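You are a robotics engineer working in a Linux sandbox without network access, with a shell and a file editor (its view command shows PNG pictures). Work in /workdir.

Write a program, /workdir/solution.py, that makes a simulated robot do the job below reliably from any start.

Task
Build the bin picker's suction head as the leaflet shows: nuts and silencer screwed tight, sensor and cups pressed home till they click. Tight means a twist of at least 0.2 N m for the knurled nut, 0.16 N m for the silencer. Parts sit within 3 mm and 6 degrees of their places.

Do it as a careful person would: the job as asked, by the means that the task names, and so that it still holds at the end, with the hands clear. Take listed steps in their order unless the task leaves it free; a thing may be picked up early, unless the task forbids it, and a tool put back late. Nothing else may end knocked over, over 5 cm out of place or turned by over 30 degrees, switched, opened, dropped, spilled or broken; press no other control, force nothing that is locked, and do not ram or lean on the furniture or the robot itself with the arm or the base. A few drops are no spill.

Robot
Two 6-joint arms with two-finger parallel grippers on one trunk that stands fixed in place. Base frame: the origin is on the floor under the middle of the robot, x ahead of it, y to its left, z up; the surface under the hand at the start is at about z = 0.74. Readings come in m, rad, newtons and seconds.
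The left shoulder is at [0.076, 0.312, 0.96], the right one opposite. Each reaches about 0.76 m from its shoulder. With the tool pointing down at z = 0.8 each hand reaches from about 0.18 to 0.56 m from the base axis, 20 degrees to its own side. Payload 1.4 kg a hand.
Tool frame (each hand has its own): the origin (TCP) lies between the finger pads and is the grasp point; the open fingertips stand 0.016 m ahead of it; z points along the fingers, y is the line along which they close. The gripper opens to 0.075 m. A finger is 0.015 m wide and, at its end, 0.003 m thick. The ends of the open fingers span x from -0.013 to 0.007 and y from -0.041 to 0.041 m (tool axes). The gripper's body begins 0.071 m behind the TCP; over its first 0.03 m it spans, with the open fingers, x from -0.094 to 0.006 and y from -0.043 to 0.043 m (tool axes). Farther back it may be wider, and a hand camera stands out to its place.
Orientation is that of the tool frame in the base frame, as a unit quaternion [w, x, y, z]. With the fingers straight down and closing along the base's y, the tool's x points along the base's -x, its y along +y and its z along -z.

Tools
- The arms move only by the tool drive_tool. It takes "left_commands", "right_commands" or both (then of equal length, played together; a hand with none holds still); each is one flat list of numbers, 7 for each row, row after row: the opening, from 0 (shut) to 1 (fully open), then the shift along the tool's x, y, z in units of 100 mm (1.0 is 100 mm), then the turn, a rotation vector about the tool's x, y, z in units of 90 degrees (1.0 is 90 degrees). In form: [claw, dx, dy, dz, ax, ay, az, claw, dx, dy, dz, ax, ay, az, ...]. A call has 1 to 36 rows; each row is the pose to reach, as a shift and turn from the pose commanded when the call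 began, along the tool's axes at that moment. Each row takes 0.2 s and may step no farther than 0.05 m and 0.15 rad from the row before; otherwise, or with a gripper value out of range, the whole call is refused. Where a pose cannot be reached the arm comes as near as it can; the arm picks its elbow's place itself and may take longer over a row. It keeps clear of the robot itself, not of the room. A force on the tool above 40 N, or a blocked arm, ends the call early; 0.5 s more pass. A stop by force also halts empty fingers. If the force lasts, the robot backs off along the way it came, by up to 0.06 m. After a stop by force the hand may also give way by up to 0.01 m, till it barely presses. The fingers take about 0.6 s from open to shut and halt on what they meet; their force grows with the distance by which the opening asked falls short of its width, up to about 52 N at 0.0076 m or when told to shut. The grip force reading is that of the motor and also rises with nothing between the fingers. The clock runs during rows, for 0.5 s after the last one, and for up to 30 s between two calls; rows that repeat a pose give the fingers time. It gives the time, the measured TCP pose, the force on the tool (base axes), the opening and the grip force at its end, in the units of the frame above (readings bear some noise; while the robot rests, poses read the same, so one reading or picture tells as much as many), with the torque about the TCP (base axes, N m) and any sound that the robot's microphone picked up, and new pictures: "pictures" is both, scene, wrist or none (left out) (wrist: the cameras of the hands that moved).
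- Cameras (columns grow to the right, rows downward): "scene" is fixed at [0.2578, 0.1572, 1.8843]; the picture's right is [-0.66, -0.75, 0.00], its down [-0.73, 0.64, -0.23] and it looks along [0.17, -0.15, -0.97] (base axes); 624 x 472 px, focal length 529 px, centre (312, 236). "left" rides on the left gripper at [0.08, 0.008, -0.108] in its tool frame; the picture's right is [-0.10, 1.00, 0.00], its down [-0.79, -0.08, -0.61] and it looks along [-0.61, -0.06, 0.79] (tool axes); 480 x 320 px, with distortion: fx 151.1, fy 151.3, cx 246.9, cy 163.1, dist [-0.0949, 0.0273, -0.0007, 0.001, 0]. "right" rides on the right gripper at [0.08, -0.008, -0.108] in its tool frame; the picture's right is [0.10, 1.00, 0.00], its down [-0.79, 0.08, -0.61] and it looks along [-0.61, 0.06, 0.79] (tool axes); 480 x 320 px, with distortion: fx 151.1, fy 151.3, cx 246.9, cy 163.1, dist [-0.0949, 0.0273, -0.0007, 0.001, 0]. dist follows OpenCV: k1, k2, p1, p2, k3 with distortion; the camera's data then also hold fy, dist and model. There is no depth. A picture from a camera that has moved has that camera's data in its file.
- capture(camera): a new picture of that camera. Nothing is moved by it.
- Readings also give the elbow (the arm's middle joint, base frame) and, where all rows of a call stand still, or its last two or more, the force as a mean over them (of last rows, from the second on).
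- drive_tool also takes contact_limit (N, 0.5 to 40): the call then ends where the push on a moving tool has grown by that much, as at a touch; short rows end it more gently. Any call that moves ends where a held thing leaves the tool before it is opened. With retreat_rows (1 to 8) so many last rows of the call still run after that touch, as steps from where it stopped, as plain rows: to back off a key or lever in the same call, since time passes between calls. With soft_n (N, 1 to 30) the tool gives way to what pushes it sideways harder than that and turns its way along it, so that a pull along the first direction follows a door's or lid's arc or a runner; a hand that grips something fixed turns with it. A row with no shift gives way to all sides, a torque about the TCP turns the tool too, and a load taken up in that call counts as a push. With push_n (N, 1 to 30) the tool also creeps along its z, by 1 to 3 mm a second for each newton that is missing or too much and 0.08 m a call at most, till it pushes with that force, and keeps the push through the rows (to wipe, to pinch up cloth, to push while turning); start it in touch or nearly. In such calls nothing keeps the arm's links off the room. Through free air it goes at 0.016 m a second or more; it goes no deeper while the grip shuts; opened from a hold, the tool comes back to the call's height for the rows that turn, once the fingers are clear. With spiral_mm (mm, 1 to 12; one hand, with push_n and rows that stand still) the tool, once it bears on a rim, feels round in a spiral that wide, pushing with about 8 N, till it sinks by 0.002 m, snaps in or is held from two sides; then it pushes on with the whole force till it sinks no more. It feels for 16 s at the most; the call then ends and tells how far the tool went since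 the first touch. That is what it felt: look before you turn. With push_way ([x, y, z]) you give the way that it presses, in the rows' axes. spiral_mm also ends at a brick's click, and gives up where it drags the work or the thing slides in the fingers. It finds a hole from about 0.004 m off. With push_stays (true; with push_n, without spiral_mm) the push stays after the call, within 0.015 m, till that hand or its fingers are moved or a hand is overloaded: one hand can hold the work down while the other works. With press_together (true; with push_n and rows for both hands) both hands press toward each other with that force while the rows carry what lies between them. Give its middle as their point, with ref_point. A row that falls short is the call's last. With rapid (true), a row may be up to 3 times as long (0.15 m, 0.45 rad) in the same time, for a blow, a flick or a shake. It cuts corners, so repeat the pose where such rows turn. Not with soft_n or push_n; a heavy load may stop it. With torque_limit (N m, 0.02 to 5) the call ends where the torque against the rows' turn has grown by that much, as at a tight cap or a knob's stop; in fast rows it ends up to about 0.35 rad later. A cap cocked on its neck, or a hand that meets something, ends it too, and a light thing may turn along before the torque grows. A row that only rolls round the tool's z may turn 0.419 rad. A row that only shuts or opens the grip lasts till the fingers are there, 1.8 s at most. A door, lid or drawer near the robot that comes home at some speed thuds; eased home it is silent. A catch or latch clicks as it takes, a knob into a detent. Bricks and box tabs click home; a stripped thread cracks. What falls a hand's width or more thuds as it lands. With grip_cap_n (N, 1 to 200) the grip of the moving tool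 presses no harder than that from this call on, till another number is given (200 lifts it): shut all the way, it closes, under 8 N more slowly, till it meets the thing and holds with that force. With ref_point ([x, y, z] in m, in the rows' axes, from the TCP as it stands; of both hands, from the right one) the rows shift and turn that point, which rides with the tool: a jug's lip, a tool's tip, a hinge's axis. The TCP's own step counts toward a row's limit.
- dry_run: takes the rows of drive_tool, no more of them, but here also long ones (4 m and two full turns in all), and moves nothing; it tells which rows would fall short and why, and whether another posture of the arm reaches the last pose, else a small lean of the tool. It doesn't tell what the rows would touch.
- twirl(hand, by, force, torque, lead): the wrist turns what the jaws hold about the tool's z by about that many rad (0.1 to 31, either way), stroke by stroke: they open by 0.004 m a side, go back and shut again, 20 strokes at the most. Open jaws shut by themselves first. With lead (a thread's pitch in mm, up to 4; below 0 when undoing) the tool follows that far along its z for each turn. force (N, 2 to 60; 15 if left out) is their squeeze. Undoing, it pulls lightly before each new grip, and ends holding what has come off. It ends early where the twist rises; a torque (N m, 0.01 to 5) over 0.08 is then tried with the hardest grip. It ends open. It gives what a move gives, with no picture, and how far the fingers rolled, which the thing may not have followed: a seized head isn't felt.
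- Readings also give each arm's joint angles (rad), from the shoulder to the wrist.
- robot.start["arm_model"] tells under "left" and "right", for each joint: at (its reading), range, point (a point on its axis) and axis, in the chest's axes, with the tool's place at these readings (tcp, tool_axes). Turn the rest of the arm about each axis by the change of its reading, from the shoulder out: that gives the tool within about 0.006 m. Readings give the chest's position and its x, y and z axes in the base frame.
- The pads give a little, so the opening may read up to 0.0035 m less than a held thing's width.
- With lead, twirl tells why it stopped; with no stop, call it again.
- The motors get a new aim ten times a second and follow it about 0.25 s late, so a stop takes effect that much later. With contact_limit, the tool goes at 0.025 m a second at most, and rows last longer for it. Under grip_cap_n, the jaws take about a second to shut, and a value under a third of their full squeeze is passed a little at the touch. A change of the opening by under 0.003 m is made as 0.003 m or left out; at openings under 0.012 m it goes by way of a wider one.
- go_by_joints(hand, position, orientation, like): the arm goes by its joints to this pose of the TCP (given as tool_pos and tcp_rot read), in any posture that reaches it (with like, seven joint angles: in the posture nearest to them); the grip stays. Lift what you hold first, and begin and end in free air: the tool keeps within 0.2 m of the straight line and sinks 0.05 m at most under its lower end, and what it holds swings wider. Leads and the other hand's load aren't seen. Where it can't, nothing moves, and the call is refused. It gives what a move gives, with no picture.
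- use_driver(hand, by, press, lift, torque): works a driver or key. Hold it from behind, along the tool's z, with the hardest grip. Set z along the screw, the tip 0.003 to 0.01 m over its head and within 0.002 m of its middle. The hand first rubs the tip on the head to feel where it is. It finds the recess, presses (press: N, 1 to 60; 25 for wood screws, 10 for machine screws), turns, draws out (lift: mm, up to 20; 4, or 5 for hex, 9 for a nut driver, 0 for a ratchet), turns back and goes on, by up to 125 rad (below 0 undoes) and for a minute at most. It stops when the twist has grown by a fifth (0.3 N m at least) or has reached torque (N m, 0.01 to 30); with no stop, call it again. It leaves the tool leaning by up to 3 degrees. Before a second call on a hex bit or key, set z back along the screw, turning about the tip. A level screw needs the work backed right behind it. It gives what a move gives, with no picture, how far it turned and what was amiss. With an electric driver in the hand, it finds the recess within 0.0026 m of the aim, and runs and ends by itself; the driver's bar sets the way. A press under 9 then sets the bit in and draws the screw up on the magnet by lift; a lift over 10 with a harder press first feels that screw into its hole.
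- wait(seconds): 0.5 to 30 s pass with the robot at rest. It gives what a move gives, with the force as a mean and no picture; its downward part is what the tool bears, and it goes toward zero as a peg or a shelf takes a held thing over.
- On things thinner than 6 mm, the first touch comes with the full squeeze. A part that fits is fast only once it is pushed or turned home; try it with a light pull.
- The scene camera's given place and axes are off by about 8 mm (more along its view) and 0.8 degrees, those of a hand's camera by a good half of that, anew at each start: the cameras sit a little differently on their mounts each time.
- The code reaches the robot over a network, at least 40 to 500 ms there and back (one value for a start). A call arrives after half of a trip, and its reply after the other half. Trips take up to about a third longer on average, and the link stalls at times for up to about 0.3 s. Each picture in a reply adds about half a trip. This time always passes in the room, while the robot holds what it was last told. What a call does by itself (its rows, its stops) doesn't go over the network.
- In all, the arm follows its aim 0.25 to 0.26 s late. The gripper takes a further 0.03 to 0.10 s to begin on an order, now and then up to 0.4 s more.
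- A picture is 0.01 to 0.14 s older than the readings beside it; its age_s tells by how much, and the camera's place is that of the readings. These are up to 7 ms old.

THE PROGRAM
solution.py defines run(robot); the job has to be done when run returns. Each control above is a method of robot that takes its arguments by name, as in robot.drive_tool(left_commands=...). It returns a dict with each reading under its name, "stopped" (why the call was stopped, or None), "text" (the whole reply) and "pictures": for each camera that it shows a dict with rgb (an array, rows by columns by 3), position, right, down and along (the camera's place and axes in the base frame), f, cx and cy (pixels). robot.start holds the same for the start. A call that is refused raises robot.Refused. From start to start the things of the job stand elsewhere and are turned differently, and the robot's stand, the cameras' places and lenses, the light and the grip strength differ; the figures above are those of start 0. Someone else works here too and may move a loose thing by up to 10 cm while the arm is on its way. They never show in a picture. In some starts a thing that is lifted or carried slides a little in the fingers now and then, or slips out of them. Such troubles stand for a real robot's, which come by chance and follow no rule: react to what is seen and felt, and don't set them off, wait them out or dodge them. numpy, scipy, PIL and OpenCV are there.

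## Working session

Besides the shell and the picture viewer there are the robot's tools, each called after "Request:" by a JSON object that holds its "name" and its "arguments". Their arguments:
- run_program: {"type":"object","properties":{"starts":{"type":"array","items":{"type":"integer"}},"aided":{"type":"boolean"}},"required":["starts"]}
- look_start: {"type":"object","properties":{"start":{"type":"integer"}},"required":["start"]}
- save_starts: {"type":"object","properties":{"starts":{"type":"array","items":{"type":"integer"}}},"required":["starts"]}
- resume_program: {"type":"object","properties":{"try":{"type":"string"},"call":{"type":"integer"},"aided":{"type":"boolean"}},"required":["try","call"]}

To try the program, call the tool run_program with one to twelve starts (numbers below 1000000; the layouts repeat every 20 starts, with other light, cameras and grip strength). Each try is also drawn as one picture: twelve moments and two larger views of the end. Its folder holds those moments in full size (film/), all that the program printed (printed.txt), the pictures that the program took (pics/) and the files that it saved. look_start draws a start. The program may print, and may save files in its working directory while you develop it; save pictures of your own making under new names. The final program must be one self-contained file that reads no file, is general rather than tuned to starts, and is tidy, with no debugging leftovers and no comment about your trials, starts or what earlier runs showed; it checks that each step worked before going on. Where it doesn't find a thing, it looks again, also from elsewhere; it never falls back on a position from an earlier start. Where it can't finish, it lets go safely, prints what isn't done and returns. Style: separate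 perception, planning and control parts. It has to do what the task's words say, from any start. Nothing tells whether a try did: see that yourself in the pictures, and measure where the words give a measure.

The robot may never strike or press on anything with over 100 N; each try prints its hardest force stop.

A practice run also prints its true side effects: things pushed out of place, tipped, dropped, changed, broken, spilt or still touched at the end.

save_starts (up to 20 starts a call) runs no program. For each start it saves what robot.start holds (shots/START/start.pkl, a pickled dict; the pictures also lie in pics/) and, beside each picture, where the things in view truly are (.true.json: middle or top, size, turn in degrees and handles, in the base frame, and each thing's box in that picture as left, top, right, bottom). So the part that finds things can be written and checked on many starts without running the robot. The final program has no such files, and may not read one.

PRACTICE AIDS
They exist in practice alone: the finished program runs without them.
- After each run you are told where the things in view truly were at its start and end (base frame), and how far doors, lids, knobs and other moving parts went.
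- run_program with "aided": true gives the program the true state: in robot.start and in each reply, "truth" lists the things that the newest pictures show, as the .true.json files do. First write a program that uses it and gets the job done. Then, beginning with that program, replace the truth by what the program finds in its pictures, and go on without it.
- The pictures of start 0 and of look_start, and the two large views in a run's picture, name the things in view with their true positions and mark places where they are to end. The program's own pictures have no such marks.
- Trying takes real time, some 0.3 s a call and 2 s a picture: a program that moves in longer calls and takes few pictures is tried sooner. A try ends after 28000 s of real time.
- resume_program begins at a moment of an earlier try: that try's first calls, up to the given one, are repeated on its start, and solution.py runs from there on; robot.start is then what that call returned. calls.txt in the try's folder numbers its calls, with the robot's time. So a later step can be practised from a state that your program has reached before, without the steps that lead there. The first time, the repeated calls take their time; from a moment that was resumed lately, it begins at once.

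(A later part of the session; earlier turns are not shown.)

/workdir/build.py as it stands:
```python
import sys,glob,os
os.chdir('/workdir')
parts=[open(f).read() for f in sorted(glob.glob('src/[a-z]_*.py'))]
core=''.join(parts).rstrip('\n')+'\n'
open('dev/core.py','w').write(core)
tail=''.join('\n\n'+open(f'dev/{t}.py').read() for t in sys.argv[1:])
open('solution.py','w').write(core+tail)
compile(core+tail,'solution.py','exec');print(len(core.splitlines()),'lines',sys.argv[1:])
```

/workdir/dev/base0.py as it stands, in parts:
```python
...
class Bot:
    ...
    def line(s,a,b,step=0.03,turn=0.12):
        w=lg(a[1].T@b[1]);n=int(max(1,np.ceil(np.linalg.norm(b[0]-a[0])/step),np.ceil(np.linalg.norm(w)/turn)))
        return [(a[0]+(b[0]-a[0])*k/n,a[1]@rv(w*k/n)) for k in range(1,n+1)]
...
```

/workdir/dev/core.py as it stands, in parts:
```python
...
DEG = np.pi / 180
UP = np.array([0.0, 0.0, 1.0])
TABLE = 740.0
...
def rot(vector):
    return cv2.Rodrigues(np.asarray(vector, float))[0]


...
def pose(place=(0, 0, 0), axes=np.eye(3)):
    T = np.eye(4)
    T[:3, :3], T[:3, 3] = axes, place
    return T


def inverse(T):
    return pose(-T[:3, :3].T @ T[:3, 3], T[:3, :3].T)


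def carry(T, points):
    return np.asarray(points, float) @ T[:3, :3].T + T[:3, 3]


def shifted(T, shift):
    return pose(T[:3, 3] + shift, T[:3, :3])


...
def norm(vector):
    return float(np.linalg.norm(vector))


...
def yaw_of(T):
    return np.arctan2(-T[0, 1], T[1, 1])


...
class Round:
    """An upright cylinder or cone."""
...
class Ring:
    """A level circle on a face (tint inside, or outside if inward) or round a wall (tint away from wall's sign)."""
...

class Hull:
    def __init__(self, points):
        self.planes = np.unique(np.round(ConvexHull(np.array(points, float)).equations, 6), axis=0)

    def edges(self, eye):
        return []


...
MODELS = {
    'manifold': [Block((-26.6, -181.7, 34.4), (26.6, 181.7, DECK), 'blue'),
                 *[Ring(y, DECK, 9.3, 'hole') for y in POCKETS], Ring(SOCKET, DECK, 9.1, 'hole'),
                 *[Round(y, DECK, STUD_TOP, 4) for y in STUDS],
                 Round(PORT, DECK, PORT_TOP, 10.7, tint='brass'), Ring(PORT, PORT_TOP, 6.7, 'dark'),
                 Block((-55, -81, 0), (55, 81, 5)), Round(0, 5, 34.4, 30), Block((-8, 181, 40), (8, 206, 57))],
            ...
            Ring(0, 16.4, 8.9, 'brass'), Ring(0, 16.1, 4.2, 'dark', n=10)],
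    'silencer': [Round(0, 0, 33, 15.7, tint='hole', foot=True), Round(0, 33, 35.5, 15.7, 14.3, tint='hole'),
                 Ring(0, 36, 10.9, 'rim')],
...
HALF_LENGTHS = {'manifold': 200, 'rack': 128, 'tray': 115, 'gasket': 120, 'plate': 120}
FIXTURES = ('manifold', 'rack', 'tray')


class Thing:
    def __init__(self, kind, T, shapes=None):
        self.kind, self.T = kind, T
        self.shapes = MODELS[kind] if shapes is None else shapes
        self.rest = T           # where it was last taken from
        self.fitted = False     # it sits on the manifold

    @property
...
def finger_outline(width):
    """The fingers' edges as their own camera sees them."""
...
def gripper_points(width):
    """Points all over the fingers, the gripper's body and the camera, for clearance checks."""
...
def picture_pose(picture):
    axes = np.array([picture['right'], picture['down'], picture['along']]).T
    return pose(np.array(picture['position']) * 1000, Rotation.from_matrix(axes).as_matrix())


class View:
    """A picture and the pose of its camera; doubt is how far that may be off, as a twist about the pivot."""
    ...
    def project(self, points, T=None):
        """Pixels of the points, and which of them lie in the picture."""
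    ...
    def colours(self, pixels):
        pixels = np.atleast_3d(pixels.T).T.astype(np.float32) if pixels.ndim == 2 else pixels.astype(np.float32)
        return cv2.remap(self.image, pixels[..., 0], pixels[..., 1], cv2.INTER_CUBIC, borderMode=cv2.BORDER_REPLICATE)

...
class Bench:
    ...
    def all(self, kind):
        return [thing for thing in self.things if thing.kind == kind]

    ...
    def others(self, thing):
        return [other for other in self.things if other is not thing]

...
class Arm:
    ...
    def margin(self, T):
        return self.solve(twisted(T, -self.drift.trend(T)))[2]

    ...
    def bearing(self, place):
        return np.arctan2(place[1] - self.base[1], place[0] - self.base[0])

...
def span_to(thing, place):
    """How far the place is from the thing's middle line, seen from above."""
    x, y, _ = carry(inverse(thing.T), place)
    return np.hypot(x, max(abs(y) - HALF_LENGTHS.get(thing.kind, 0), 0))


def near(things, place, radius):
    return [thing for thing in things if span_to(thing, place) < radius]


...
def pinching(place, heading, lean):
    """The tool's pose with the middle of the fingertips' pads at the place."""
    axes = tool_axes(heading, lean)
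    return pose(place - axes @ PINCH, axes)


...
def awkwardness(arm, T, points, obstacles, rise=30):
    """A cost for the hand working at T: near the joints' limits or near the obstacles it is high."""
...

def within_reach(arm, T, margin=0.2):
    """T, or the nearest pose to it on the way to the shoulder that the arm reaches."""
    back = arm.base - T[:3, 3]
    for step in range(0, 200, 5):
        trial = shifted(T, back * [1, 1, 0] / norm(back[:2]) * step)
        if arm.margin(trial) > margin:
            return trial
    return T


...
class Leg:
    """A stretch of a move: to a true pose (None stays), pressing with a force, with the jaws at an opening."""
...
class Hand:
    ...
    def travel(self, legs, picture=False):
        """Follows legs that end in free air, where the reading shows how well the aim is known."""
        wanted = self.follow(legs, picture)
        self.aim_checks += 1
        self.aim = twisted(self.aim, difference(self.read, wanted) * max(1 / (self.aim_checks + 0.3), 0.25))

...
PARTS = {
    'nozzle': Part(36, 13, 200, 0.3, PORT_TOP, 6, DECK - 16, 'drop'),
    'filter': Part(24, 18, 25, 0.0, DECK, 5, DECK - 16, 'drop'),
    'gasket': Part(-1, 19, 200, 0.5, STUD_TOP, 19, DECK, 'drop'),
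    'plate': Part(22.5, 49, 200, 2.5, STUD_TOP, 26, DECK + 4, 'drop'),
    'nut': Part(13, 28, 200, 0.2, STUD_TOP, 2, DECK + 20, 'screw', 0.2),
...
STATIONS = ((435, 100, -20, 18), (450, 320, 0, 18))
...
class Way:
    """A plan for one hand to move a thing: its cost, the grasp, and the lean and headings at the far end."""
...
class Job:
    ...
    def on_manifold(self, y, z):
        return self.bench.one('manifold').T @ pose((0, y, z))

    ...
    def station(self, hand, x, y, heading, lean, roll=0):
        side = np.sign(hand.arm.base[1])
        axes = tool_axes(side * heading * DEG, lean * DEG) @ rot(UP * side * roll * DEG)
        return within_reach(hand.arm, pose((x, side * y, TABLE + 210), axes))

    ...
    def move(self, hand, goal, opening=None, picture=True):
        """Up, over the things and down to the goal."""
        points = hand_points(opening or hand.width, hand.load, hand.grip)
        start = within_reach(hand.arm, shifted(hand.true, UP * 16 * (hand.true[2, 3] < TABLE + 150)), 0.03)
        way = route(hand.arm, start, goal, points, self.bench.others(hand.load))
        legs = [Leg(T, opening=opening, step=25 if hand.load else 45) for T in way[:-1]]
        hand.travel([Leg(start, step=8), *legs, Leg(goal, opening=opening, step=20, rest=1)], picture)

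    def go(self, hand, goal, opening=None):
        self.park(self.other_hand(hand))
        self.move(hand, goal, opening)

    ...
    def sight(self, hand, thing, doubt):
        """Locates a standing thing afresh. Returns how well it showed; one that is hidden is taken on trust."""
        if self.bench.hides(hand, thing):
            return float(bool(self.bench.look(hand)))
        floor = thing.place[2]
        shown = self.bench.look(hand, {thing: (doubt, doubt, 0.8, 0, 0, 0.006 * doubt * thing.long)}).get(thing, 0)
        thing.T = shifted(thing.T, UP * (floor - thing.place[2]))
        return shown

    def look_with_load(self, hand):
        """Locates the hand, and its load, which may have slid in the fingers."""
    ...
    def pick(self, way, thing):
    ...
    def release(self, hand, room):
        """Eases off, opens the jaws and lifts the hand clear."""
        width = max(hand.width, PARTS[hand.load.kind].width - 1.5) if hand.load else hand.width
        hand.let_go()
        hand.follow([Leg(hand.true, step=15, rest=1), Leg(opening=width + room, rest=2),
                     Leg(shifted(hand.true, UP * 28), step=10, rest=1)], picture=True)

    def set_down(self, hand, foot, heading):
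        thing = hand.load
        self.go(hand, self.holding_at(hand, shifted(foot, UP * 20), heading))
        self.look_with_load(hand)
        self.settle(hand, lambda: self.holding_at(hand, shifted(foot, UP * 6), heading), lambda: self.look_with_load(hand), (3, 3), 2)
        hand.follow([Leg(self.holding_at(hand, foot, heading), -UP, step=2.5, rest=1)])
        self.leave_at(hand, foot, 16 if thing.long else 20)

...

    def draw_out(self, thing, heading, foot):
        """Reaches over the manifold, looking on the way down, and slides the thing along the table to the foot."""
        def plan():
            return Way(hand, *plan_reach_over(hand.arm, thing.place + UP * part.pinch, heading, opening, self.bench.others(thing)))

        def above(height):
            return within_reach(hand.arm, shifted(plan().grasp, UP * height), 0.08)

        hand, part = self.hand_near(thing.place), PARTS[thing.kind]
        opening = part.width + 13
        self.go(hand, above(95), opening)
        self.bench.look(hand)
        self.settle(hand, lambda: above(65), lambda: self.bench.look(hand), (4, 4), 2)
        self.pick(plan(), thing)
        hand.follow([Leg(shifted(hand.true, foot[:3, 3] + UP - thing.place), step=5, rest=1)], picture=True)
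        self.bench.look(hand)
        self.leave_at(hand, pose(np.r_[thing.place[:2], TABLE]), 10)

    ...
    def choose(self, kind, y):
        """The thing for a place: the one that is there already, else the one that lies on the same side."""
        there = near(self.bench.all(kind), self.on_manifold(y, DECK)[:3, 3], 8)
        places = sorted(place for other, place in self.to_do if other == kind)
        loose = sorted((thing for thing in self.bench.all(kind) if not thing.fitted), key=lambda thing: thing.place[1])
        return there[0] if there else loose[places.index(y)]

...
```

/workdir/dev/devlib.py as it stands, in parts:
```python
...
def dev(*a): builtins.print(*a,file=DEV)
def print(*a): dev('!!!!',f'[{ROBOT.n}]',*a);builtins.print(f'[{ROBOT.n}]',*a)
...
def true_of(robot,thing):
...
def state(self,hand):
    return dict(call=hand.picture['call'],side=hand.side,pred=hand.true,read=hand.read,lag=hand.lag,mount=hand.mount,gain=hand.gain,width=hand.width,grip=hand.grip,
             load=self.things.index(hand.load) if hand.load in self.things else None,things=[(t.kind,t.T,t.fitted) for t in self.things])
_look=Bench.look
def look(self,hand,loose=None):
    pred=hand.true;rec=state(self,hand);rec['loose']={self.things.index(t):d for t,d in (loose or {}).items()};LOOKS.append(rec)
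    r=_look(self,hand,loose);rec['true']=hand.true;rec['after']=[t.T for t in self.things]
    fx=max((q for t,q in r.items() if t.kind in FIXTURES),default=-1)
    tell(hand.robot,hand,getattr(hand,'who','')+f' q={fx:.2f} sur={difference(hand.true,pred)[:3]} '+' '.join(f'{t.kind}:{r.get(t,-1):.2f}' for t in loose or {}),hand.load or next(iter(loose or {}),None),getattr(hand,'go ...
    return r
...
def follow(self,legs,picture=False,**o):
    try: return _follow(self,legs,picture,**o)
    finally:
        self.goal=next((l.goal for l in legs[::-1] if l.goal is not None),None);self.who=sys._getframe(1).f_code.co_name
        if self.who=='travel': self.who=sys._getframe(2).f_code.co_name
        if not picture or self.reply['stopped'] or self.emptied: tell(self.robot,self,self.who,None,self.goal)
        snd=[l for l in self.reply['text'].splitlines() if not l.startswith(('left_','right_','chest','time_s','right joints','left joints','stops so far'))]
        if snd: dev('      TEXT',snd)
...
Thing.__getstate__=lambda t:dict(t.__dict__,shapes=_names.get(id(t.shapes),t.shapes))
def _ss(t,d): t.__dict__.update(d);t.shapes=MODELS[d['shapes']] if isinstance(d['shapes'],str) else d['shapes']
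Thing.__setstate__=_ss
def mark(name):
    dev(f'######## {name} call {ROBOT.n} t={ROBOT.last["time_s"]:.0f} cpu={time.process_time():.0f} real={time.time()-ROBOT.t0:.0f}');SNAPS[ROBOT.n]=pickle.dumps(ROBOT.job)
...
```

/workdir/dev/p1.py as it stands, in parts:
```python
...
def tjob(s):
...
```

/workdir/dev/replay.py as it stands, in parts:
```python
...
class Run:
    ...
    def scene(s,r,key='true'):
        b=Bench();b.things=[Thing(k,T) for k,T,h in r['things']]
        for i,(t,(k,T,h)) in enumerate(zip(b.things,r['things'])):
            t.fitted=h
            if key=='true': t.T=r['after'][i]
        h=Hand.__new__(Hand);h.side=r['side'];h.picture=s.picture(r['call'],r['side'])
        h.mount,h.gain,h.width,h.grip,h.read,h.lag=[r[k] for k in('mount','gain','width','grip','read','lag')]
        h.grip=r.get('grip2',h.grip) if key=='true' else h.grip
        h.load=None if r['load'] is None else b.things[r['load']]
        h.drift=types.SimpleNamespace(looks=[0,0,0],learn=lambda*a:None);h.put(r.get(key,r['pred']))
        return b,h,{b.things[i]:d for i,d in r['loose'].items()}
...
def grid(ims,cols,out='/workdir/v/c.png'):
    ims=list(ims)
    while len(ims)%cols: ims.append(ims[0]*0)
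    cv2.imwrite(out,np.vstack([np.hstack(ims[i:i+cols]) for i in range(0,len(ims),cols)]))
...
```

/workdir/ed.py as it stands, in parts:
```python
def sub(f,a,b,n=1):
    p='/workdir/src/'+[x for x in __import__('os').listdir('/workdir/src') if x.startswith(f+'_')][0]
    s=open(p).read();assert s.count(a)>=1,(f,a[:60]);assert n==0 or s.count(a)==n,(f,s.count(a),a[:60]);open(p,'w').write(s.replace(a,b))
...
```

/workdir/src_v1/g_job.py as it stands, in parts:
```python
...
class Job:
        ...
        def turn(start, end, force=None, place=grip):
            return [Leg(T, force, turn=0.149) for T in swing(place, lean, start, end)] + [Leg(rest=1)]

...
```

```bash
cd /workdir; cat ed.py; cp -r src src_v2; python3 - <<'E'
from ed import *
sub('b','''class Hull:''','''class Laid:
    """An upright shape laid on its side with its foot toward x; its axis is at a height, its middle over the origin."""

    def __init__(self, shape, middle, height):
        self.shape, self.top = shape, 2 * height
        self.T = pose((middle, 0, height), rot([0, -np.pi / 2, 0]))
        self.planes = None if shape.planes is None else shape.planes @ inverse(self.T)

    def edges(self, eye):
        R = self.T[:3, :3]
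        return [(carry(self.T, points), tangent @ R.T, outward @ R.T, tint, shows)
                for points, tangent, outward, tint, shows in self.shape.edges(carry(inverse(self.T), eye))]


class Hull:''')
sub('b','''    'silencer': [Round(0, 0, 33,''','''    'upturned nut': [Round(0, 0.7, 12, 13.8, tint='grey', n=14), Ring(0, 11.7, 13.3, 'bright', wall=-1),
                     Round(0, 12, 16, 9, tint='brass', foot=True, n=16), Ring(0, 16.1, 4.2, 'dark', n=10)],
    'lying nut': [Laid(shape, 9.6, 13.8) for shape in (
        Round(0, 0, 4, 9, tint='brass', foot=True, cap=False, n=16), Round(0, 4, 15.3, 13.8, tint='grey', foot=True),
        Ring(0, 16.4, 8.9, 'brass'), Ring(0, 16.1, 4.2, 'dark', n=10))],
    'silencer': [Round(0, 0, 33,''')
sub('b','''FIXTURES = ('manifold', 'rack', 'tray')
''','''FIXTURES = ('manifold', 'rack', 'tray')
STANCES = {'nut': ('nut', 'upturned nut', 'lying nut')}     # how a thing that has dropped may come to rest
''')
sub('b','''    def __init__(self, kind, T, shapes=None):
        self.kind, self.T = kind, T
        self.shapes = MODELS[kind] if shapes is None else shapes
        self.rest = T           # where it was last taken from
        self.fitted = False     # it sits on the manifold
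''','''    def __init__(self, kind, T, stance=None):
        self.kind, self.T = kind, T
        self.stance = stance or kind    # the name of its model
        self.rest = T                   # where it was last taken from
        self.fitted = False             # it sits on the manifold

    @property
    def shapes(self):
        return MODELS[self.stance]
''')
E
grep -n "Thing(" src/*.py
```

```text
def sub(f,a,b,n=1):
    p='/workdir/src/'+[x for x in __import__('os').listdir('/workdir/src') if x.startswith(f+'_')][0]
    s=open(p).read();assert s.count(a)>=1,(f,a[:60]);assert n==0 or s.count(a)==n,(f,s.count(a),a[:60]);open(p,'w').write(s.replace(a,b))
def cut(f,a,b):
    p='/workdir/src/'+[x for x in __import__('os').listdir('/workdir/src') if x.startswith(f+'_')][0]
    s=open(p).read();i=s.index(a);j=s.index(b,i) if b else len(s);open(p,'w').write(s[:i]+s[j:]);return s[i:j]
def put(f,a,b,new):
    p='/workdir/src/'+[x for x in __import__('os').listdir('/workdir/src') if x.startswith(f+'_')][0]
    s=open(p).read();i=s.index(a);j=s.index(b,i) if b else len(s);open(p,'w').write(s[:i]+new+s[j:])
src/c_tracking.py:191:    fingers = Thing('fingers', pose(), finger_outline(width))
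src/d_bench.py:61:        ways = [Thing('manifold', pose(place, rot(UP * (yaw + turn)))) for turn in (0, np.pi)]
src/d_bench.py:106:            thing, slotted = Thing(kind, T), kind in RACKED and T[2, 3] > TABLE + 2
src/d_bench.py:152:        load, *others = (Thing(thing.kind, frame @ thing.T) for thing in [hand.load, *self.around(hand)])
```

```bash
cd /workdir; python3 - <<'E'
from ed import *
sub('b','''    def __init__(self, kind, T, stance=None):
        self.kind, self.T = kind, T
        self.stance = stance or kind    # the name of its model
        self.rest = T                   # where it was last taken from
        self.fitted = False             # it sits on the manifold

    @property
    def shapes(self):
        return MODELS[self.stance]
''','''    def __init__(self, kind, T, stance=None, shapes=None):
        self.kind, self.T = kind, T
        self.stance = stance or kind    # the name of its model
        self.shapes = shapes or MODELS[self.stance]
        self.rest = T                   # where it was last taken from
        self.fitted = False             # it sits on the manifold

    def lay(self, stance, T):
        self.stance, self.shapes, self.T = stance, MODELS[stance], T

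    @property
    def upright(self):
        return self.stance == self.kind

    @property
    def lying(self):
        return self.stance.startswith('lying')
''')
sub('c',"Thing('fingers', pose(), finger_outline(width))","Thing('fingers', pose(), shapes=finger_outline(width))")
sub('d',"(Thing(thing.kind, frame @ thing.T) for","(Thing(thing.kind, frame @ thing.T, thing.stance) for")
sub('e','''def within_reach(arm, T, margin=0.2):''','''LEAN_FORWARD, LEAN_BACK = 48 * DEG, -36 * DEG     # the most that the hand can lean close over the table


def plan_tipping_grasp(arm, place, headings, opening, obstacles):
    """The cost and the tool's pose for taking a thing so that the hand can tip it as far as may be.

    The headings to choose from come with costs of their own.
    """
    points, obstacles, options = gripper_points(opening), near(obstacles, place, 200), []
    for heading, cost in headings:
        for lean in np.arange(LEAN_FORWARD, 10 * DEG, -6 * DEG):
            T = pinching(place, heading, lean)
            options.append((cost + awkwardness(arm, T, points, obstacles) + 20 * (LEAN_FORWARD - lean), T))
    return min(options, key=lambda option: option[0])


def plan_tipping_spot(arm, place, opening, obstacles):
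    """The pose of a clear spot near the place, turned to a heading at which the hand can lean both ways over it."""
    points, side, options = gripper_points(opening), np.sign(arm.base[1]), []
    for x in range(345, 406, 30):
        for y in range(0, 251, 25):
            spot = np.array([x, side * y, TABLE])
            crowding = sum(max(70 - span_to(thing, spot), 0) for thing in obstacles)
            for swing in np.array([-85, -75, -65, 55, 65, 75, 85]) * DEG:
                heading = arm.bearing(spot) + side * swing
                cost = max(awkwardness(arm, pinching(spot + UP * 12, heading, lean), points, near(obstacles, spot, 200))
                           for lean in (LEAN_FORWARD, LEAN_BACK))
                options.append((cost + crowding - 3 * np.cos(heading) + norm(spot - place) / 200, pose(spot, rot(UP * heading))))
    return min(options, key=lambda option: option[0])[1]


def within_reach(arm, T, margin=0.2):''')
sub('g','''    def draw_out(self, thing, heading, foot):''','''    def tip_over(self, thing):
        """Takes a nut that is not upright with the hand leaning forward and sets it down leaning back: a quarter turn."""
        part, obstacles = PARTS[thing.kind], self.bench.others(thing)
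        source, opening = thing.place + UP * (13.8 if thing.lying else 9.5), part.width + 13
        headings = ([(yaw_of(thing.T), 0), (yaw_of(thing.T) + np.pi, 12)] if thing.lying
                    else [(heading, -np.cos(heading)) for heading in np.arange(-120, 121, 10) * DEG])
        way = min((Way(hand, *plan_tipping_grasp(hand.arm, source, headings, opening, obstacles)) for hand in self.hands),
                  key=lambda way: way.cost)
        hand, spot = way.hand, plan_tipping_spot(way.hand.arm, source, opening, obstacles)
        self.pick(way, thing)
        foot_ahead = thing.T[:3, 0] @ hand.true[:3, 2] > 0
        stance, height = ('lying nut', 13.8) if not thing.lying else ('nut', 9.6) if foot_ahead else ('upturned nut', 9.0)
        place, heading = spot[:3, 3] + UP * height, yaw_of(spot)
        sweep = [pinching(place + UP * 30, heading, lean) for lean in np.linspace(LEAN_FORWARD, LEAN_BACK, 7)]
        self.go(hand, sweep[0])
        self.bench.look(hand)
        hand.travel([*(Leg(T) for T in sweep[1:]), Leg(pinching(place + UP * 10, heading, LEAN_BACK), step=6, rest=1)], picture=True)
        self.bench.look(hand)
        hand.follow([Leg(pinching(place, heading, LEAN_BACK), -2 * UP, step=2.5, rest=1)], picture=True)
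        self.bench.look(hand)
        thing.lay(stance, spot)
        self.release(hand, 14)
        hand.travel([*(Leg(T) for T in sweep[::-1]), Leg(rest=1)], picture=True)
        self.sight(hand, thing, 4)

    def draw_out(self, thing, heading, foot):''')
sub('g',"(doubt, doubt, 0.8, 0, 0, 0.006 * doubt * thing.long)","(doubt, doubt, 0.8, 0, 0, doubt * (0.006 * thing.long + 0.06 * thing.lying))")
E
python3 - <<'E'
s=open('/workdir/dev/devlib.py').read()
s=s.replace("def _ss(t,d): t.__dict__.update(d);","def _ss(t,d): t.__dict__.update(d);t.__dict__.setdefault('stance',d['kind']);")
s=s.replace("things=[(t.kind,t.T,t.fitted) for t in self.things])","things=[(t.kind,t.T,t.fitted) for t in self.things],stances=[t.stance for t in self.things])")
open('/workdir/dev/devlib.py','w').write(s)
s=open('/workdir/dev/replay.py').read()
s=s.replace("            t.fitted=h\n","            t.fitted=h\n            if 'stances' in r: t.lay(r['stances'][i],t.T)\n")
open('/workdir/dev/replay.py','w').write(s)
E
cat > dev/x16.py <<'E'
RESUME=('033_start113',159)
def tour(job,robot,thing):
    for hand in job.hands:
        for st in STATIONS:
            job.go(hand,job.station(hand,*st),75);job.bench.look(hand)
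def exp(robot):
    job=Job(robot);thing=job.choose('nut',-104);thing.lay('upturned nut',thing.T)
    e=lambda:(lambda r:(r[0].round(1),r[1]-r[0],r[2]['tilt'],r[2]['yaw']))(true_of(robot,thing))
    for k in range(2):
        mark('tip');job.tip_over(thing);builtins.print(robot.n,thing.stance,e(),yaw_of(thing.T)/DEG)
        if k==0: tour(job,robot,thing)
E
python3 build.py devlib x16; cd dev; cat > f2.py <<'E'
from p1 import *
for s in (0,8,13,16):
    job=tjob(s);b=job.bench
    for t in b.all('nut'):
        for h in job.hands:
            t0=time.time();S=plan_tipping_spot(h.arm,t.place,41,b.others(t));hd=yaw_of(S)
            c,T=plan_tipping_grasp(h.arm,t.place+UP*9.5,[(x,-np.cos(x)) for x in np.arange(-120,121,10)*DEG],41,b.others(t))
            print(s,t.place,h.side,S[:3,3],f'{hd/DEG:.0f}',[round(h.arm.margin(pinching(S[:3,3]+UP*30,hd,l*DEG)),2) for l in (48,20,0,-20,-36)],f'c={c:.1f} ln={np.degrees(np.arccos(-T[2,2])):.0f} h={yaw_of(T)/DEG:.0f} {time.time()-t0:.1f}s')
E
OMP_NUM_THREADS=1 python3 f2.py
```

```text
1735 lines ['devlib', 'x16']
0 [474.0 149.0 740.0] left [345.0 75.0 740.0] 37 [0.46, 0.71, 0.85, 0.66, 0.43] c=0.9 ln=48 h=-0 0.8s
0 [474.0 149.0 740.0] right [345.0 -75.0 740.0] -37 [0.46, 0.71, 0.85, 0.66, 0.43] c=0.9 ln=48 h=10 0.8s
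0 [425.0 202.0 740.0] left [345.0 175.0 740.0] 41 [0.6, 0.71, 0.89, 0.69, 0.44] c=0.9 ln=48 h=10 0.8s
0 [425.0 202.0 740.0] right [345.0 -75.0 740.0] -37 [0.46, 0.71, 0.85, 0.66, 0.43] c=0.9 ln=48 h=20 0.8s
8 [395.0 89.0 740.0] left [345.0 100.0 740.0] 40 [0.44, 0.71, 0.87, 0.69, 0.48] c=0.9 ln=48 h=-0 0.8s
8 [395.0 89.0 740.0] right [345.0 -75.0 740.0] -37 [0.46, 0.71, 0.85, 0.66, 0.43] c=0.9 ln=48 h=-0 0.8s
8 [477.0 95.0 740.0] left [345.0 150.0 740.0] 37 [0.64, 0.76, 0.93, 0.67, 0.41] c=0.9 ln=48 h=-0 0.8s
8 [477.0 95.0 740.0] right [345.0 -75.0 740.0] -37 [0.46, 0.71, 0.85, 0.66, 0.43] c=0.9 ln=48 h=-0 0.8s
13 [452.0 97.0 740.0] left [345.0 75.0 740.0] 37 [0.46, 0.71, 0.85, 0.66, 0.43] c=0.9 ln=48 h=-0 0.8s
13 [452.0 97.0 740.0] right [345.0 -75.0 740.0] -37 [0.46, 0.71, 0.85, 0.66, 0.43] c=0.9 ln=48 h=-0 0.8s
13 [456.0 222.0 740.0] left [345.0 175.0 740.0] 41 [0.6, 0.71, 0.89, 0.69, 0.44] c=0.9 ln=48 h=-0 0.8s
13 [456.0 222.0 740.0] right [345.0 -75.0 740.0] -37 [0.46, 0.71, 0.85, 0.66, 0.43] c=1.1 ln=48 h=40 0.8s
16 [477.0 108.0 740.0] left [345.0 75.0 740.0] 37 [0.46, 0.71, 0.85, 0.66, 0.43] c=0.9 ln=48 h=-0 0.7s
16 [477.0 108.0 740.0] right [345.0 -75.0 740.0] -37 [0.46, 0.71, 0.85, 0.66, 0.43] c=0.9 ln=48 h=-0 0.6s
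16 [497.0 57.0 740.0] left [345.0 100.0 740.0] 40 [0.44, 0.71, 0.87, 0.69, 0.48] c=0.9 ln=48 h=-0 0.7s
16 [497.0 57.0 740.0] right [345.0 -75.0 740.0] -37 [0.46, 0.71, 0.85, 0.66, 0.43] c=0.9 ln=48 h=-0 0.6s
```

```bash
cd /workdir/dev; export OMP_NUM_THREADS=1; python3 - <<'E'
from replay import *
ims=[]
for s in (0,16):
    st=pickle.load(open(f'/workdir/shots/{s}/start.pkl','rb'));p=st['pictures']['scene'];v=View(p,picture_pose(p))
    x,y=np.meshgrid(np.arange(150,800,1.5),np.arange(600,-600,-1.5));P=np.dstack([x,y,x*0+740])
    im=v.colours(v.project(P.reshape(-1,3))[0].reshape(*x.shape,2)).clip(0,255).astype(np.uint8)[...,::-1].copy()
    for X in (200,250,300,350): cv2.line(im,(int((X-150)/1.5),0),(int((X-150)/1.5),800),(0,255,0),1)
    ims.append(im)
grid(ims,2)
E
```

```text
(no output)
```

View /workdir/v/c.png

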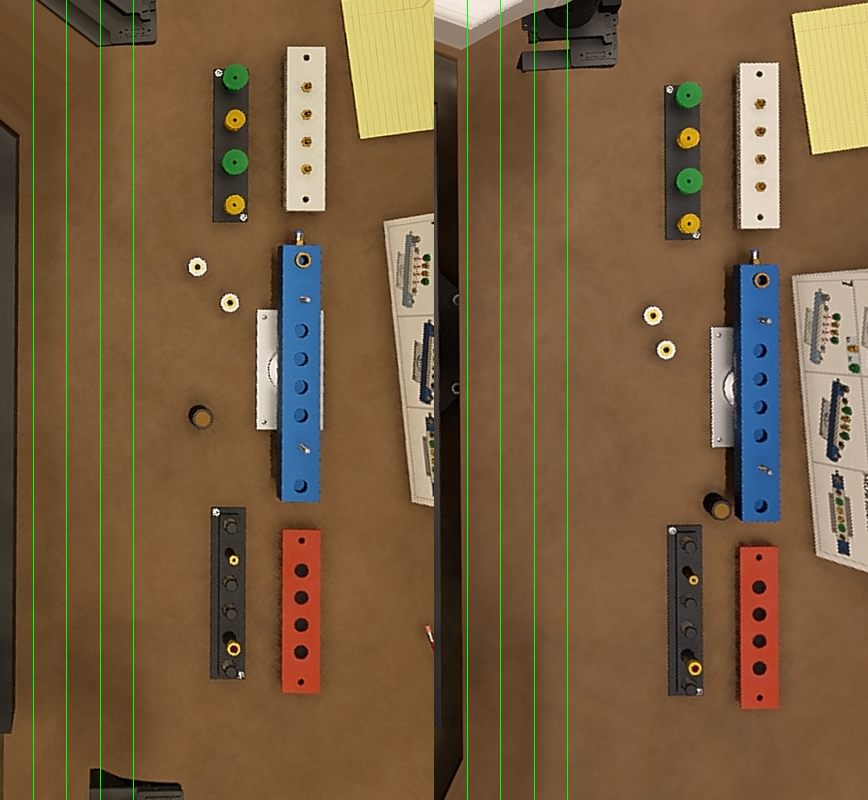

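Request:
{"name": "resume_program", "arguments": {"try": "033_start113", "call": 159, "aided": true}}

```text
start 113: the program ran to its end; ended at 546 s after 5 calls; force stops 0; side effects: none; picture: runs/034_start113/film.png
truly, at the start (base frame, m): filter cartridge middle [0.476, -0.18, 0.757], turned -90.0 degrees; filter cartridge middle [0.476, -0.264, 0.757], turned -90.0 degrees; filter cartridge middle [0.476, -0.306, 0.757], turned -90.0 degrees; filter cartridge middle [0.476, -0.39, 0.757], turned -90.0 degrees; ejector nozzle middle [0.476, -0.222, 0.764], turned -90.0 degrees; gasket middle [0.581, -0.305, 0.756], turned -90.0 degrees; cup plate middle [0.581, 0.405, 0.769], turned -90.0 degrees; knurled nut middle [0.452, 0.097, 0.748], turned -59.0 degrees; knurled nut middle [0.456, 0.222, 0.748], turned -84.0 degrees; silencer middle [0.486, -0.025, 0.758], turned -120.0 degrees; proximity sensor middle [0.476, -0.348, 0.766], turned -90.0 degrees; large suction cup middle [0.476, 0.478, 0.763], turned -90.0 degrees; small suction cup middle [0.476, 0.416, 0.763], turned -90.0 degrees; small suction cup middle [0.476, 0.292, 0.763], turned -90.0 degrees; large suction cup middle [0.476, 0.354, 0.763], turned -90.0 degrees
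truly, at the end (base frame, m): ejector nozzle middle [0.566, 0.21, 0.808], turned -48.0 degrees; gasket middle [0.566, 0.049, 0.806], turned -90.0 degrees; cup plate middle [0.566, 0.05, 0.823], turned -90.0 degrees; knurled nut middle [0.468, 0.086, 0.748], turned 140.0 degrees; knurled nut middle [0.566, 0.154, 0.832], turned -113.0 degrees; silencer middle [0.486, -0.025, 0.758], turned -120.0 degrees; proximity sensor middle [0.476, -0.348, 0.766], turned -90.0 degrees; large suction cup middle [0.476, 0.478, 0.763], turned -90.0 degrees; small suction cup middle [0.476, 0.416, 0.763], turned -90.0 degrees; small suction cup middle [0.476, 0.292, 0.763], turned -90.0 degrees; large suction cup middle [0.476, 0.354, 0.763], turned -90.0 degrees; leaflet middle [0.819, 0.115, 0.873], turned -106.0 degrees
Traceback (most recent call last):
  File "solution.py", line 1831, in run
    try: globals().get('exp',_run)(robot)
         ~~~~~~~~~~~~~~~~~~~~~~~~~^^^^^^^
  File "solution.py", line 1870, in exp
    mark('tip');job.tip_over(thing);builtins.print(robot.n,thing.stance,e(),yaw_of(thing.T)/DEG)
                ~~~~~~~~~~~~^^^^^^^
  File "solution.py", line 1461, in tip_over
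    self.go(hand, sweep[0])
    ~~~~~~~^^^^^^^^^^^^^^^^
  File "solution.py", line 1284, in go
    self.move(hand, goal, opening)
    ~~~~~~~~~^^^^^^^^^^^^^^^^^^^^^
  File "solution.py", line 1280, in move
    hand.travel([Leg(start, step=8), *legs, Leg(goal, opening=opening, step=20, rest=1)], picture)
    ~~~~~~~~~~~^^^^^^^^^^^^^^^^^^^^^^^^^^^^^^^^^^^^^^^^^^^^^^^^^^^^^^^^^^^^^^^^^^^^^^^^^^^^^^^^^^^
  File "solution.py", line 1169, in travel
    wanted = self.follow(legs, picture)
  File "solution.py", line 1793, in follow
    try: return _follow(self,legs,picture,**o)
                ~~~~~~~^^^^^^^^^^^^^^^^^^^^^^^
  File "solution.py", line 1162, in follow
    raise Stopped(f"the {self.side} arm was stopped: {reply['stopped'] or 'out of reach'}")
core.Stopped: the left arm was stopped: stopped in row 7 (left hand): the held thing left the tool; the commanded pose is now the measured one
```

```bash
cd /workdir; cut -c1-250 runs/034_start113/dev.txt | head -20; cd dev; OMP_NUM_THREADS=1 python3 replay.py 034_start113 3 4 "(170,90,310,220)" 160 161 162 163 2>&1 | tail -3; cat ../runs/034_start113/calls.txt | tail -8
```

```text
######## tip call 159 t=533 cpu=1 real=0
---- pick nut [475.2 70.6 740.0] l c=0.9 ln=48 h=-0>
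[160] l move q=0.97 sur=[1.6 1.0 -0.1] nut:0.88 w=40.7 F=[-4.3 3.3 2.8] Mz=0.06 off=[1.7 3.0 -1.6] [0.4 0.9 -0.1] TRUE=[477  68 748] 180/131 e-t=[-2.0 0.2 -0.0]
[161] l settle q=0.92 sur=[0.3 0.0 -0.3] nut:0.60 w=40.7 F=[-0.5 1.3 1.1] Mz=-0.02 off=[1.0 1.5 -0.6] [0.2 0.1 -0.1] TRUE=[477  68 748] 180/131 e-t=[-2.0 -0.3 -0.0]
[162] l settle q=0.92 sur=[-0.5 -0.6 -0.1] nut:0.58 w=40.7 F=[-0.1 0.7 -0.8] Mz=0.03 off=[0.8 0.6 0.1] [0.2 0.1 -0.1] TRUE=[477  68 748] 180/131 e-t=[-2.0 -0.5 0.3]
[163] l pick q=0.92 sur=[-0.2 0.0 0.1] nut:0.55 w=25.6 F=[-0.9 1.1 0.1] Mz=-0.04 TRUE=[478  67 748] 180/133 e-t=[-2.9 0.4 0.4]
[164] l move w=0.0 F=[0.7 -1.5 0.9] Mz=0.01 off=[110.1 -62.3 25.2] [-0.0 -0.6 -38.7] STOP stopped in row 7 (left hand): the held thing left the tool; the commanded pose is now the measured one
      TEXT ['stopped in row 7 (left hand): the held thing left the tool; the commanded pose is now the measured one']
Traceback (most recent call last):
  File "solution.py", line 1831, in run
    try: globals().get('exp',_run)(robot)
         ~~~~~~~~~~~~~~~~~~~~~~~~~^^^^^^^
  File "solution.py", line 1870, in exp
    mark('tip');job.tip_over(thing);builtins.print(robot.n,thing.stance,e(),yaw_of(thing.T)/DEG)
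                ~~~~~~~~~~~~^^^^^^^
  File "solution.py", line 1461, in tip_over
    self.go(hand, sweep[0])
    ~~~~~~~^^^^^^^^^^^^^^^^
  File "solution.py", line 1284, in go
    self.move(hand, goal, opening)
157 523.9 s drive_tool
158 528.8 s drive_tool
159 532.7 s drive_tool
160 538.0 s drive_tool
161 540.0 s drive_tool
162 541.4 s drive_tool
163 543.1 s drive_tool
164 545.7 s drive_tool
```

View /workdir/v/c.png

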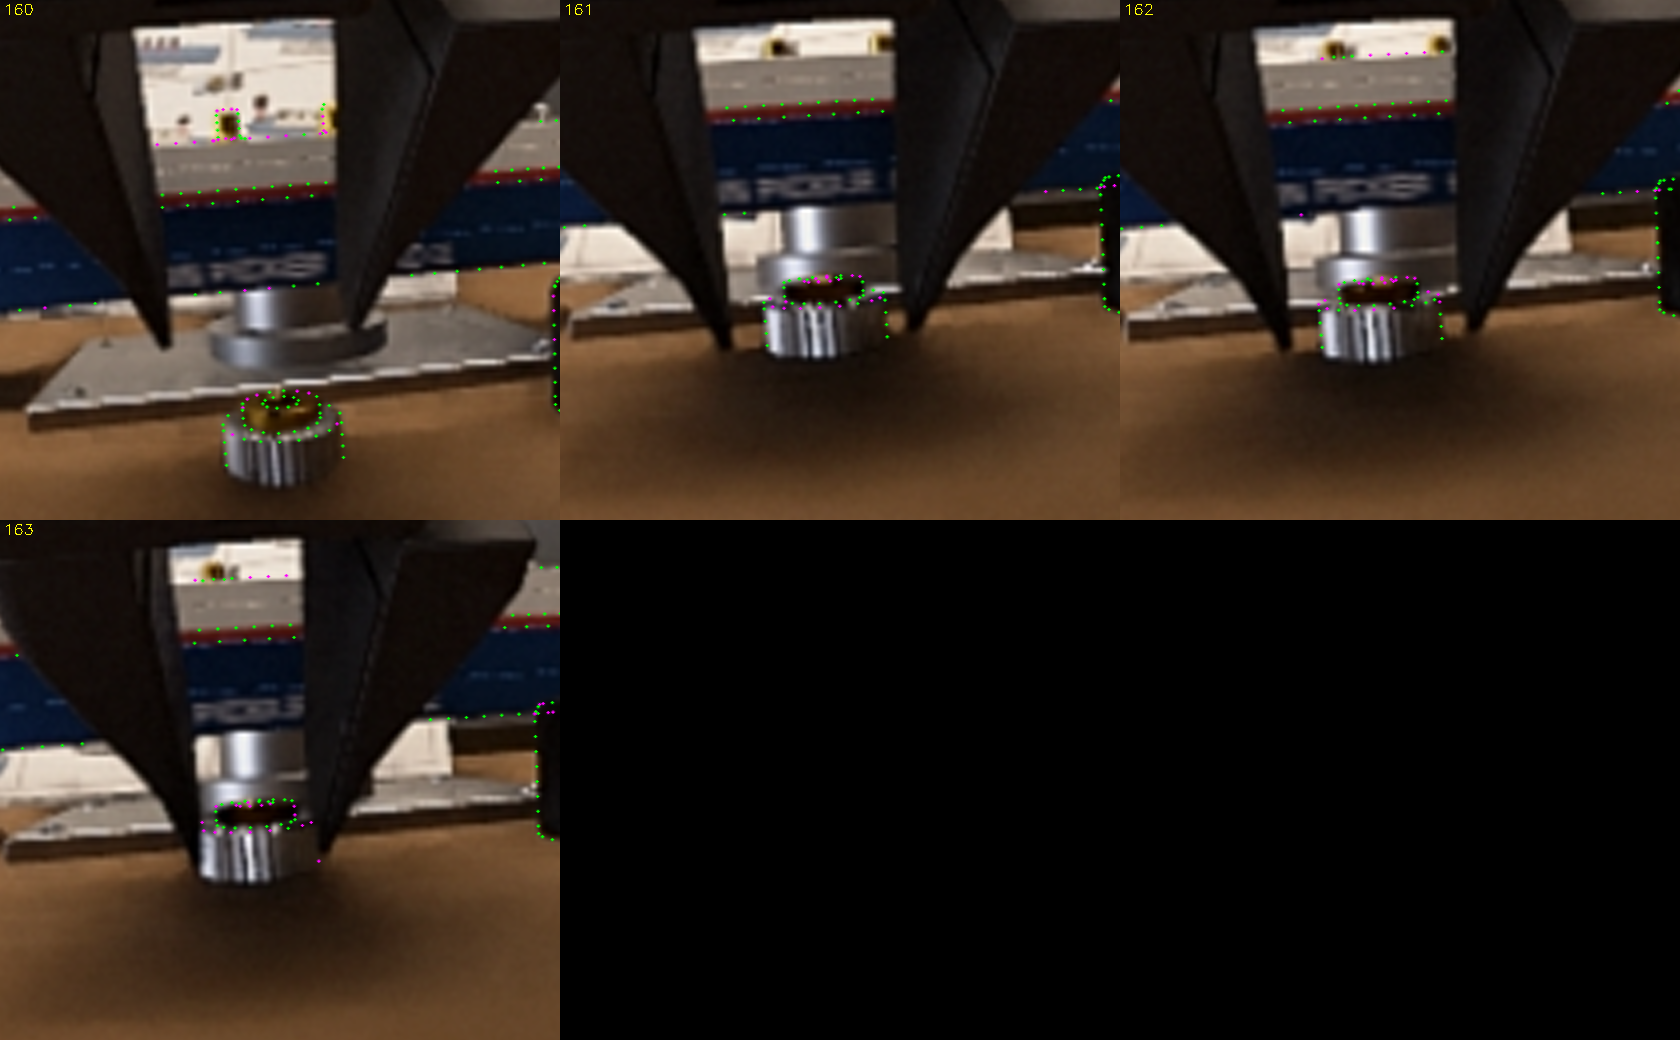

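```bash
cd /workdir; cat > dev/sl2.py <<'E'
import re,glob,sys
for f in sorted(glob.glob('/workdir/runs/0[23]*/dev.txt')):
    run=f.split('/')[-2]
    if run[:3] not in sys.argv[1:]: continue
    out=[];e0=None
    for l in open(f):
        m=re.match(r'---- pick (\w+)( cup)?',l)
        if m: kind=m[1];e0=None
        m=re.match(r'\[(\d+)\] . (\w+) .*e-t=\[(.*?)\]',l)
        if m:
            e=[float(x) for x in m[3].split()]
            if m[2]=='pick': e0=e
            elif m[2]=='move' and e0: out.append(f'{kind[:2]}{e0[2]-e[2]:+.1f}');e0=None
        if '!!!!' in l and 'left the' in l: out.append('OUT');e0=None
    print(run[:3],run[9:],' '.join(out[:17]))
E
python3 dev/sl2.py 024 032 033
```

```text
024 0 no+0.2 fi+0.1 fi+0.8 fi+1.3 fi+0.6 ga+0.3 pl+0.4 nu-0.2 nu-2.7 si-1.3 se-0.3 sm-0.9 sm-2.3 la+0.3 la+0.2
024 1 no+0.2 fi+0.3 fi+0.2 fi-0.2 fi+0.6 ga+0.7 pl-0.7 nu+0.8 nu-0.7 si+0.3 se+0.8 sm+1.0 sm+0.5 la-0.1 la+0.4
024 12 no+0.3 fi+2.2 fi+0.9 fi+0.2 fi+0.5 ga+0.7 pl+0.0 nu-1.5 nu-0.4 si-1.6 se+0.0 sm-0.4 sm-1.3 la-0.2 la-0.9
024 13 no+0.3 fi+0.4 fi+0.2 fi+0.2 fi+1.1 ga+0.0 pl+0.2 nu-0.9 nu-1.0 si+0.3 se+0.2 sm-0.4 sm+0.3 la-2.1 la-0.4
024 14 no+0.2 fi-0.4 fi-0.4 fi-1.1 fi+1.1 ga+0.1 pl+0.1 nu+0.9 nu-2.3 si+1.2 se-0.1 sm+1.0 sm+0.0 la-0.2 la+1.6
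024 16 no-0.9 no-0.4 fi-0.1 fi+0.1 fi-0.3 fi+0.8 ga+0.3 pl+0.3 nu+0.9 nu-1.3 si-1.4 si-1.2 se+0.7 sm+0.4 sm-1.0 la+1.0 la-1.0
024 17 no-0.2 fi+0.1 fi+1.2 fi+0.0 fi-0.3 ga+0.5 pl+0.9 OUT nu-1.0 nu-1.2 si+0.0 se-0.1 sm+0.7 sm-0.3 la-0.9 la+0.8
024 6 no+0.0 fi-0.5 fi-0.2 fi+0.3 fi+0.0 ga+1.5 pl-0.7 nu-0.3 nu+0.1 si+0.4 se-0.0 sm-0.3 sm-0.1 la+0.0 la-0.2
024 8 no+0.2 fi-0.3 fi+0.5 fi+0.1 fi+0.9 ga-0.5 pl-0.2 nu-0.7 OUT nu-0.6 si-1.7 se+0.7 sm+0.4 sm+0.3 la+0.7 la+0.1
024 9 no+0.8 fi+1.1 fi+0.5 fi-0.1 fi+0.0 ga+0.2 pl+0.5 nu-0.8 nu-1.6 si-0.3 se+0.8 sm+1.0 sm-0.8 la-0.8 la+0.4
032 100 no-4.2 fi+1.0 fi-0.4 fi+0.0 fi+1.0 ga-0.7 pl+1.2 nu+0.3 nu-1.7 nu-0.1 si+1.7 se+0.0 sm+0.8 sm+0.1 la-1.5 la+1.7
032 101 no+0.0 fi+0.2 fi-0.1 fi-0.4 fi+0.5 ga-0.5 pl-0.3 nu-0.7 nu-1.0 si+0.0 se+0.2 sm-0.3 sm-0.4 la+0.0 la+1.2
032 102 no+0.3 fi+0.0 fi+0.5 fi-0.6 fi+0.0 ga+0.3 pl-0.2 nu-0.2 nu-1.0 si-0.9 se+0.0 sm+1.7 sm+0.4 la+0.1 la+1.0
032 103 no-0.2 fi+0.3 fi+0.9 fi+0.7 fi+0.1 ga+0.3 pl+0.8 nu+0.5 nu-0.9 si-0.4 se+0.2 sm-0.1 sm+1.5 la+0.4 la+0.5
032 104 no-0.2 fi+1.1 fi+0.9 fi+0.2 fi+0.6 ga-0.0 pl-0.6 nu-0.2 nu-1.6 si-0.9 se-0.2 sm+0.7 sm-0.4 la-0.5 la+0.2
032 106 no+0.2 fi-0.2 fi+0.0 fi+0.1 fi+0.8 ga+0.6 pl-4.4 nu-0.7 nu-2.0 si-0.1 se+0.1 sm+0.6 sm-0.2 la-0.1 la+0.9
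032 107 no-0.2 fi-0.2 fi+0.9 fi-0.4 fi+0.8 ga+0.6 pl+0.4 nu-0.7 nu-3.3 si-0.1 se+0.5 sm+0.6 sm+0.2 la+0.1 la+0.3
032 108 no+0.3 fi+2.5 fi+0.3 fi+0.9 fi+1.2 ga+0.6 pl+0.4 nu-0.4 nu-0.8 si-0.2 se+0.4 sm+0.9 sm+1.2 la+0.5 la+0.8
032 5 
032 85 no+0.8 fi+0.6 fi+0.1 fi+0.8 fi-0.1 ga+0.4 pl-1.1 nu-1.5 si+0.1 se+0.4 sm+1.1 sm+0.1 la-0.4 la-1.3
033 109 no-0.7 fi+0.5 fi+0.6 fi+0.4 fi+0.7 ga+0.0 pl+0.4 nu-0.3 nu-1.8 si+0.6 se+0.7 sm-0.2 sm+0.0 la+0.3 la-0.1
033 110 no-0.2 fi+0.5 fi+0.5 fi+1.0 fi+0.6 ga-0.5 pl-0.2 nu-0.4 nu-0.9 si+0.6 se-0.1 sm+0.5 sm+0.4 la+0.0 la+1.8
033 111 no+0.1 fi+0.7 fi+0.9 fi+0.9 fi+0.5 ga-0.2 pl+0.6 nu-1.8 nu-0.3 si+1.1 se-0.3 sm+0.3 sm+0.6 la-0.2 la+0.6
033 112 no-0.5 fi+0.1 fi+0.9 fi+0.8 fi+0.6 ga-0.4 pl-0.0 nu-0.9 nu-1.5 si-0.9 se-0.7 sm+0.0 sm-0.6 la-0.2 la+0.7
033 113 no+0.6 fi+0.4 fi-0.1 fi+0.0 fi+0.8 ga+0.1 pl-0.2 nu-0.1 OUT nu-0.5
033 114 no-1.0 fi+0.3 fi+0.5 fi-0.2 fi+0.0 ga-0.5 pl-0.7 nu+0.5 nu-0.3 si-0.2 se+0.1 sm-0.3 sm+0.1 la-0.1 la+0.6
033 115 no+0.3 fi+0.5 fi+0.0 fi+0.4 fi+1.5 ga+0.6 pl-0.6 nu-0.4 nu-0.3 si-0.5 se+0.7 sm+0.5 sm+1.1 la-0.1 la+0.4
033 116 no+0.2 no-1.2 fi+0.1 fi+0.3 fi+0.0 fi+0.6 ga-0.5 pl+1.0 OUT nu-0.2 nu+0.7
033 117 no-0.3 fi+0.0 fi+0.7 fi-0.3 fi+0.1 ga+0.5 pl-0.6 nu+0.2 nu-2.1 si+0.0 se-0.3 sm+0.5 sm-0.7 la-0.4 la-0.9
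033 118 no-0.2 fi+0.6 fi-0.1 fi-0.1 fi+0.6 ga+0.2 pl-0.6 nu-0.3 nu-1.0 si-0.1 se+0.2 sm+1.1 sm-0.6 la-0.3 la+0.2
033 119 no-0.8 fi+0.5 fi-0.1 fi-0.6 fi+0.3 ga+0.2 pl-0.5 nu+0.8 nu-2.2 si+0.7 se-0.3 sm+1.3 sm+0.8 la-0.2 la+0.8
033 5 no+0.1 fi+1.0 fi+0.5 fi+0.1 fi+0.8 ga+0.3 pl-0.2 nu-1.0 si+0.6 se+0.6 sm+1.3 sm-0.5 la+0.4 la+1.2
```

```bash
cd /workdir; cat > dev/x17.py <<'E'
RESUME=('033_start113',152)
def exp(robot):
    job=Job(robot);thing=job.choose('nut',-104);part=PARTS['nut'];mouth=job.on_manifold(-104,part.mouth)
    def e():
        r=true_of(robot,thing);return r[0].round(1),r[1]-r[0],r[2]['tilt']
    for side,pinch,deep in [(1,10.5,5),(1,10.5,5),(0,10.5,5),(1,13,0),(0,13,0)]:
        hand=job.hands[side];rest=thing.T;h=(45 if side else -20)*DEG
        g=pinching(thing.place+UP*pinch+rot(UP*h)[:,0]*deep,h,42*DEG)
        job.pick(Way(hand,0,g),thing);a=e()
        try:
            job.move(hand,shifted(hand.true,(0,0,110)));job.bench.look(hand)
        except Trouble as t:
            builtins.print(side,pinch,deep,'SLIP',robot.n,[(x['centre'],x['tilt']) for x in robot.last['truth'] if 'nut' in x['name']]);return
        builtins.print(side,pinch,deep,a,e(),hand.width);job.look_with_load(hand)
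        job.set_down(hand,rest,h)
E
python3 build.py devlib x17
```

```text
1735 lines ['devlib', 'x17']
```

Request:
{"name": "resume_program", "arguments": {"try": "033_start113", "call": 152, "aided": true}}

```text
start 113: the program ran to its end; ended at 522 s after 5 calls; force stops 0; side effects: none; picture: runs/035_start113/film.png
truly, at the start (base frame, m): filter cartridge middle [0.476, -0.18, 0.757], turned -90.0 degrees; filter cartridge middle [0.476, -0.264, 0.757], turned -90.0 degrees; filter cartridge middle [0.476, -0.306, 0.757], turned -90.0 degrees; filter cartridge middle [0.476, -0.39, 0.757], turned -90.0 degrees; ejector nozzle middle [0.476, -0.222, 0.764], turned -90.0 degrees; gasket middle [0.581, -0.305, 0.756], turned -90.0 degrees; cup plate middle [0.581, 0.405, 0.769], turned -90.0 degrees; knurled nut middle [0.452, 0.097, 0.748], turned -59.0 degrees; knurled nut middle [0.456, 0.222, 0.748], turned -84.0 degrees; silencer middle [0.486, -0.025, 0.758], turned -120.0 degrees; proximity sensor middle [0.476, -0.348, 0.766], turned -90.0 degrees; large suction cup middle [0.476, 0.478, 0.763], turned -90.0 degrees; small suction cup middle [0.476, 0.416, 0.763], turned -90.0 degrees; small suction cup middle [0.476, 0.292, 0.763], turned -90.0 degrees; large suction cup middle [0.476, 0.354, 0.763], turned -90.0 degrees
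truly, at the end (base frame, m): ejector nozzle middle [0.566, 0.21, 0.808], turned -48.0 degrees; gasket middle [0.566, 0.049, 0.806], turned -90.0 degrees; cup plate middle [0.566, 0.05, 0.823], turned -90.0 degrees; knurled nut middle [0.476, 0.091, 0.754], turned -101.0 degrees; knurled nut middle [0.566, 0.154, 0.832], turned -113.0 degrees; silencer middle [0.486, -0.025, 0.758], turned -120.0 degrees; proximity sensor middle [0.476, -0.348, 0.766], turned -90.0 degrees; large suction cup middle [0.476, 0.478, 0.763], turned -90.0 degrees; small suction cup middle [0.476, 0.416, 0.763], turned -90.0 degrees; small suction cup middle [0.476, 0.292, 0.763], turned -90.0 degrees; large suction cup middle [0.476, 0.354, 0.763], turned -90.0 degrees; leaflet middle [0.819, 0.115, 0.873], turned -106.0 degrees
1 10.5 5 SLIP 157 [([0.476, 0.091, 0.754], 90), ([0.566, 0.154, 0.832], 0)]
```

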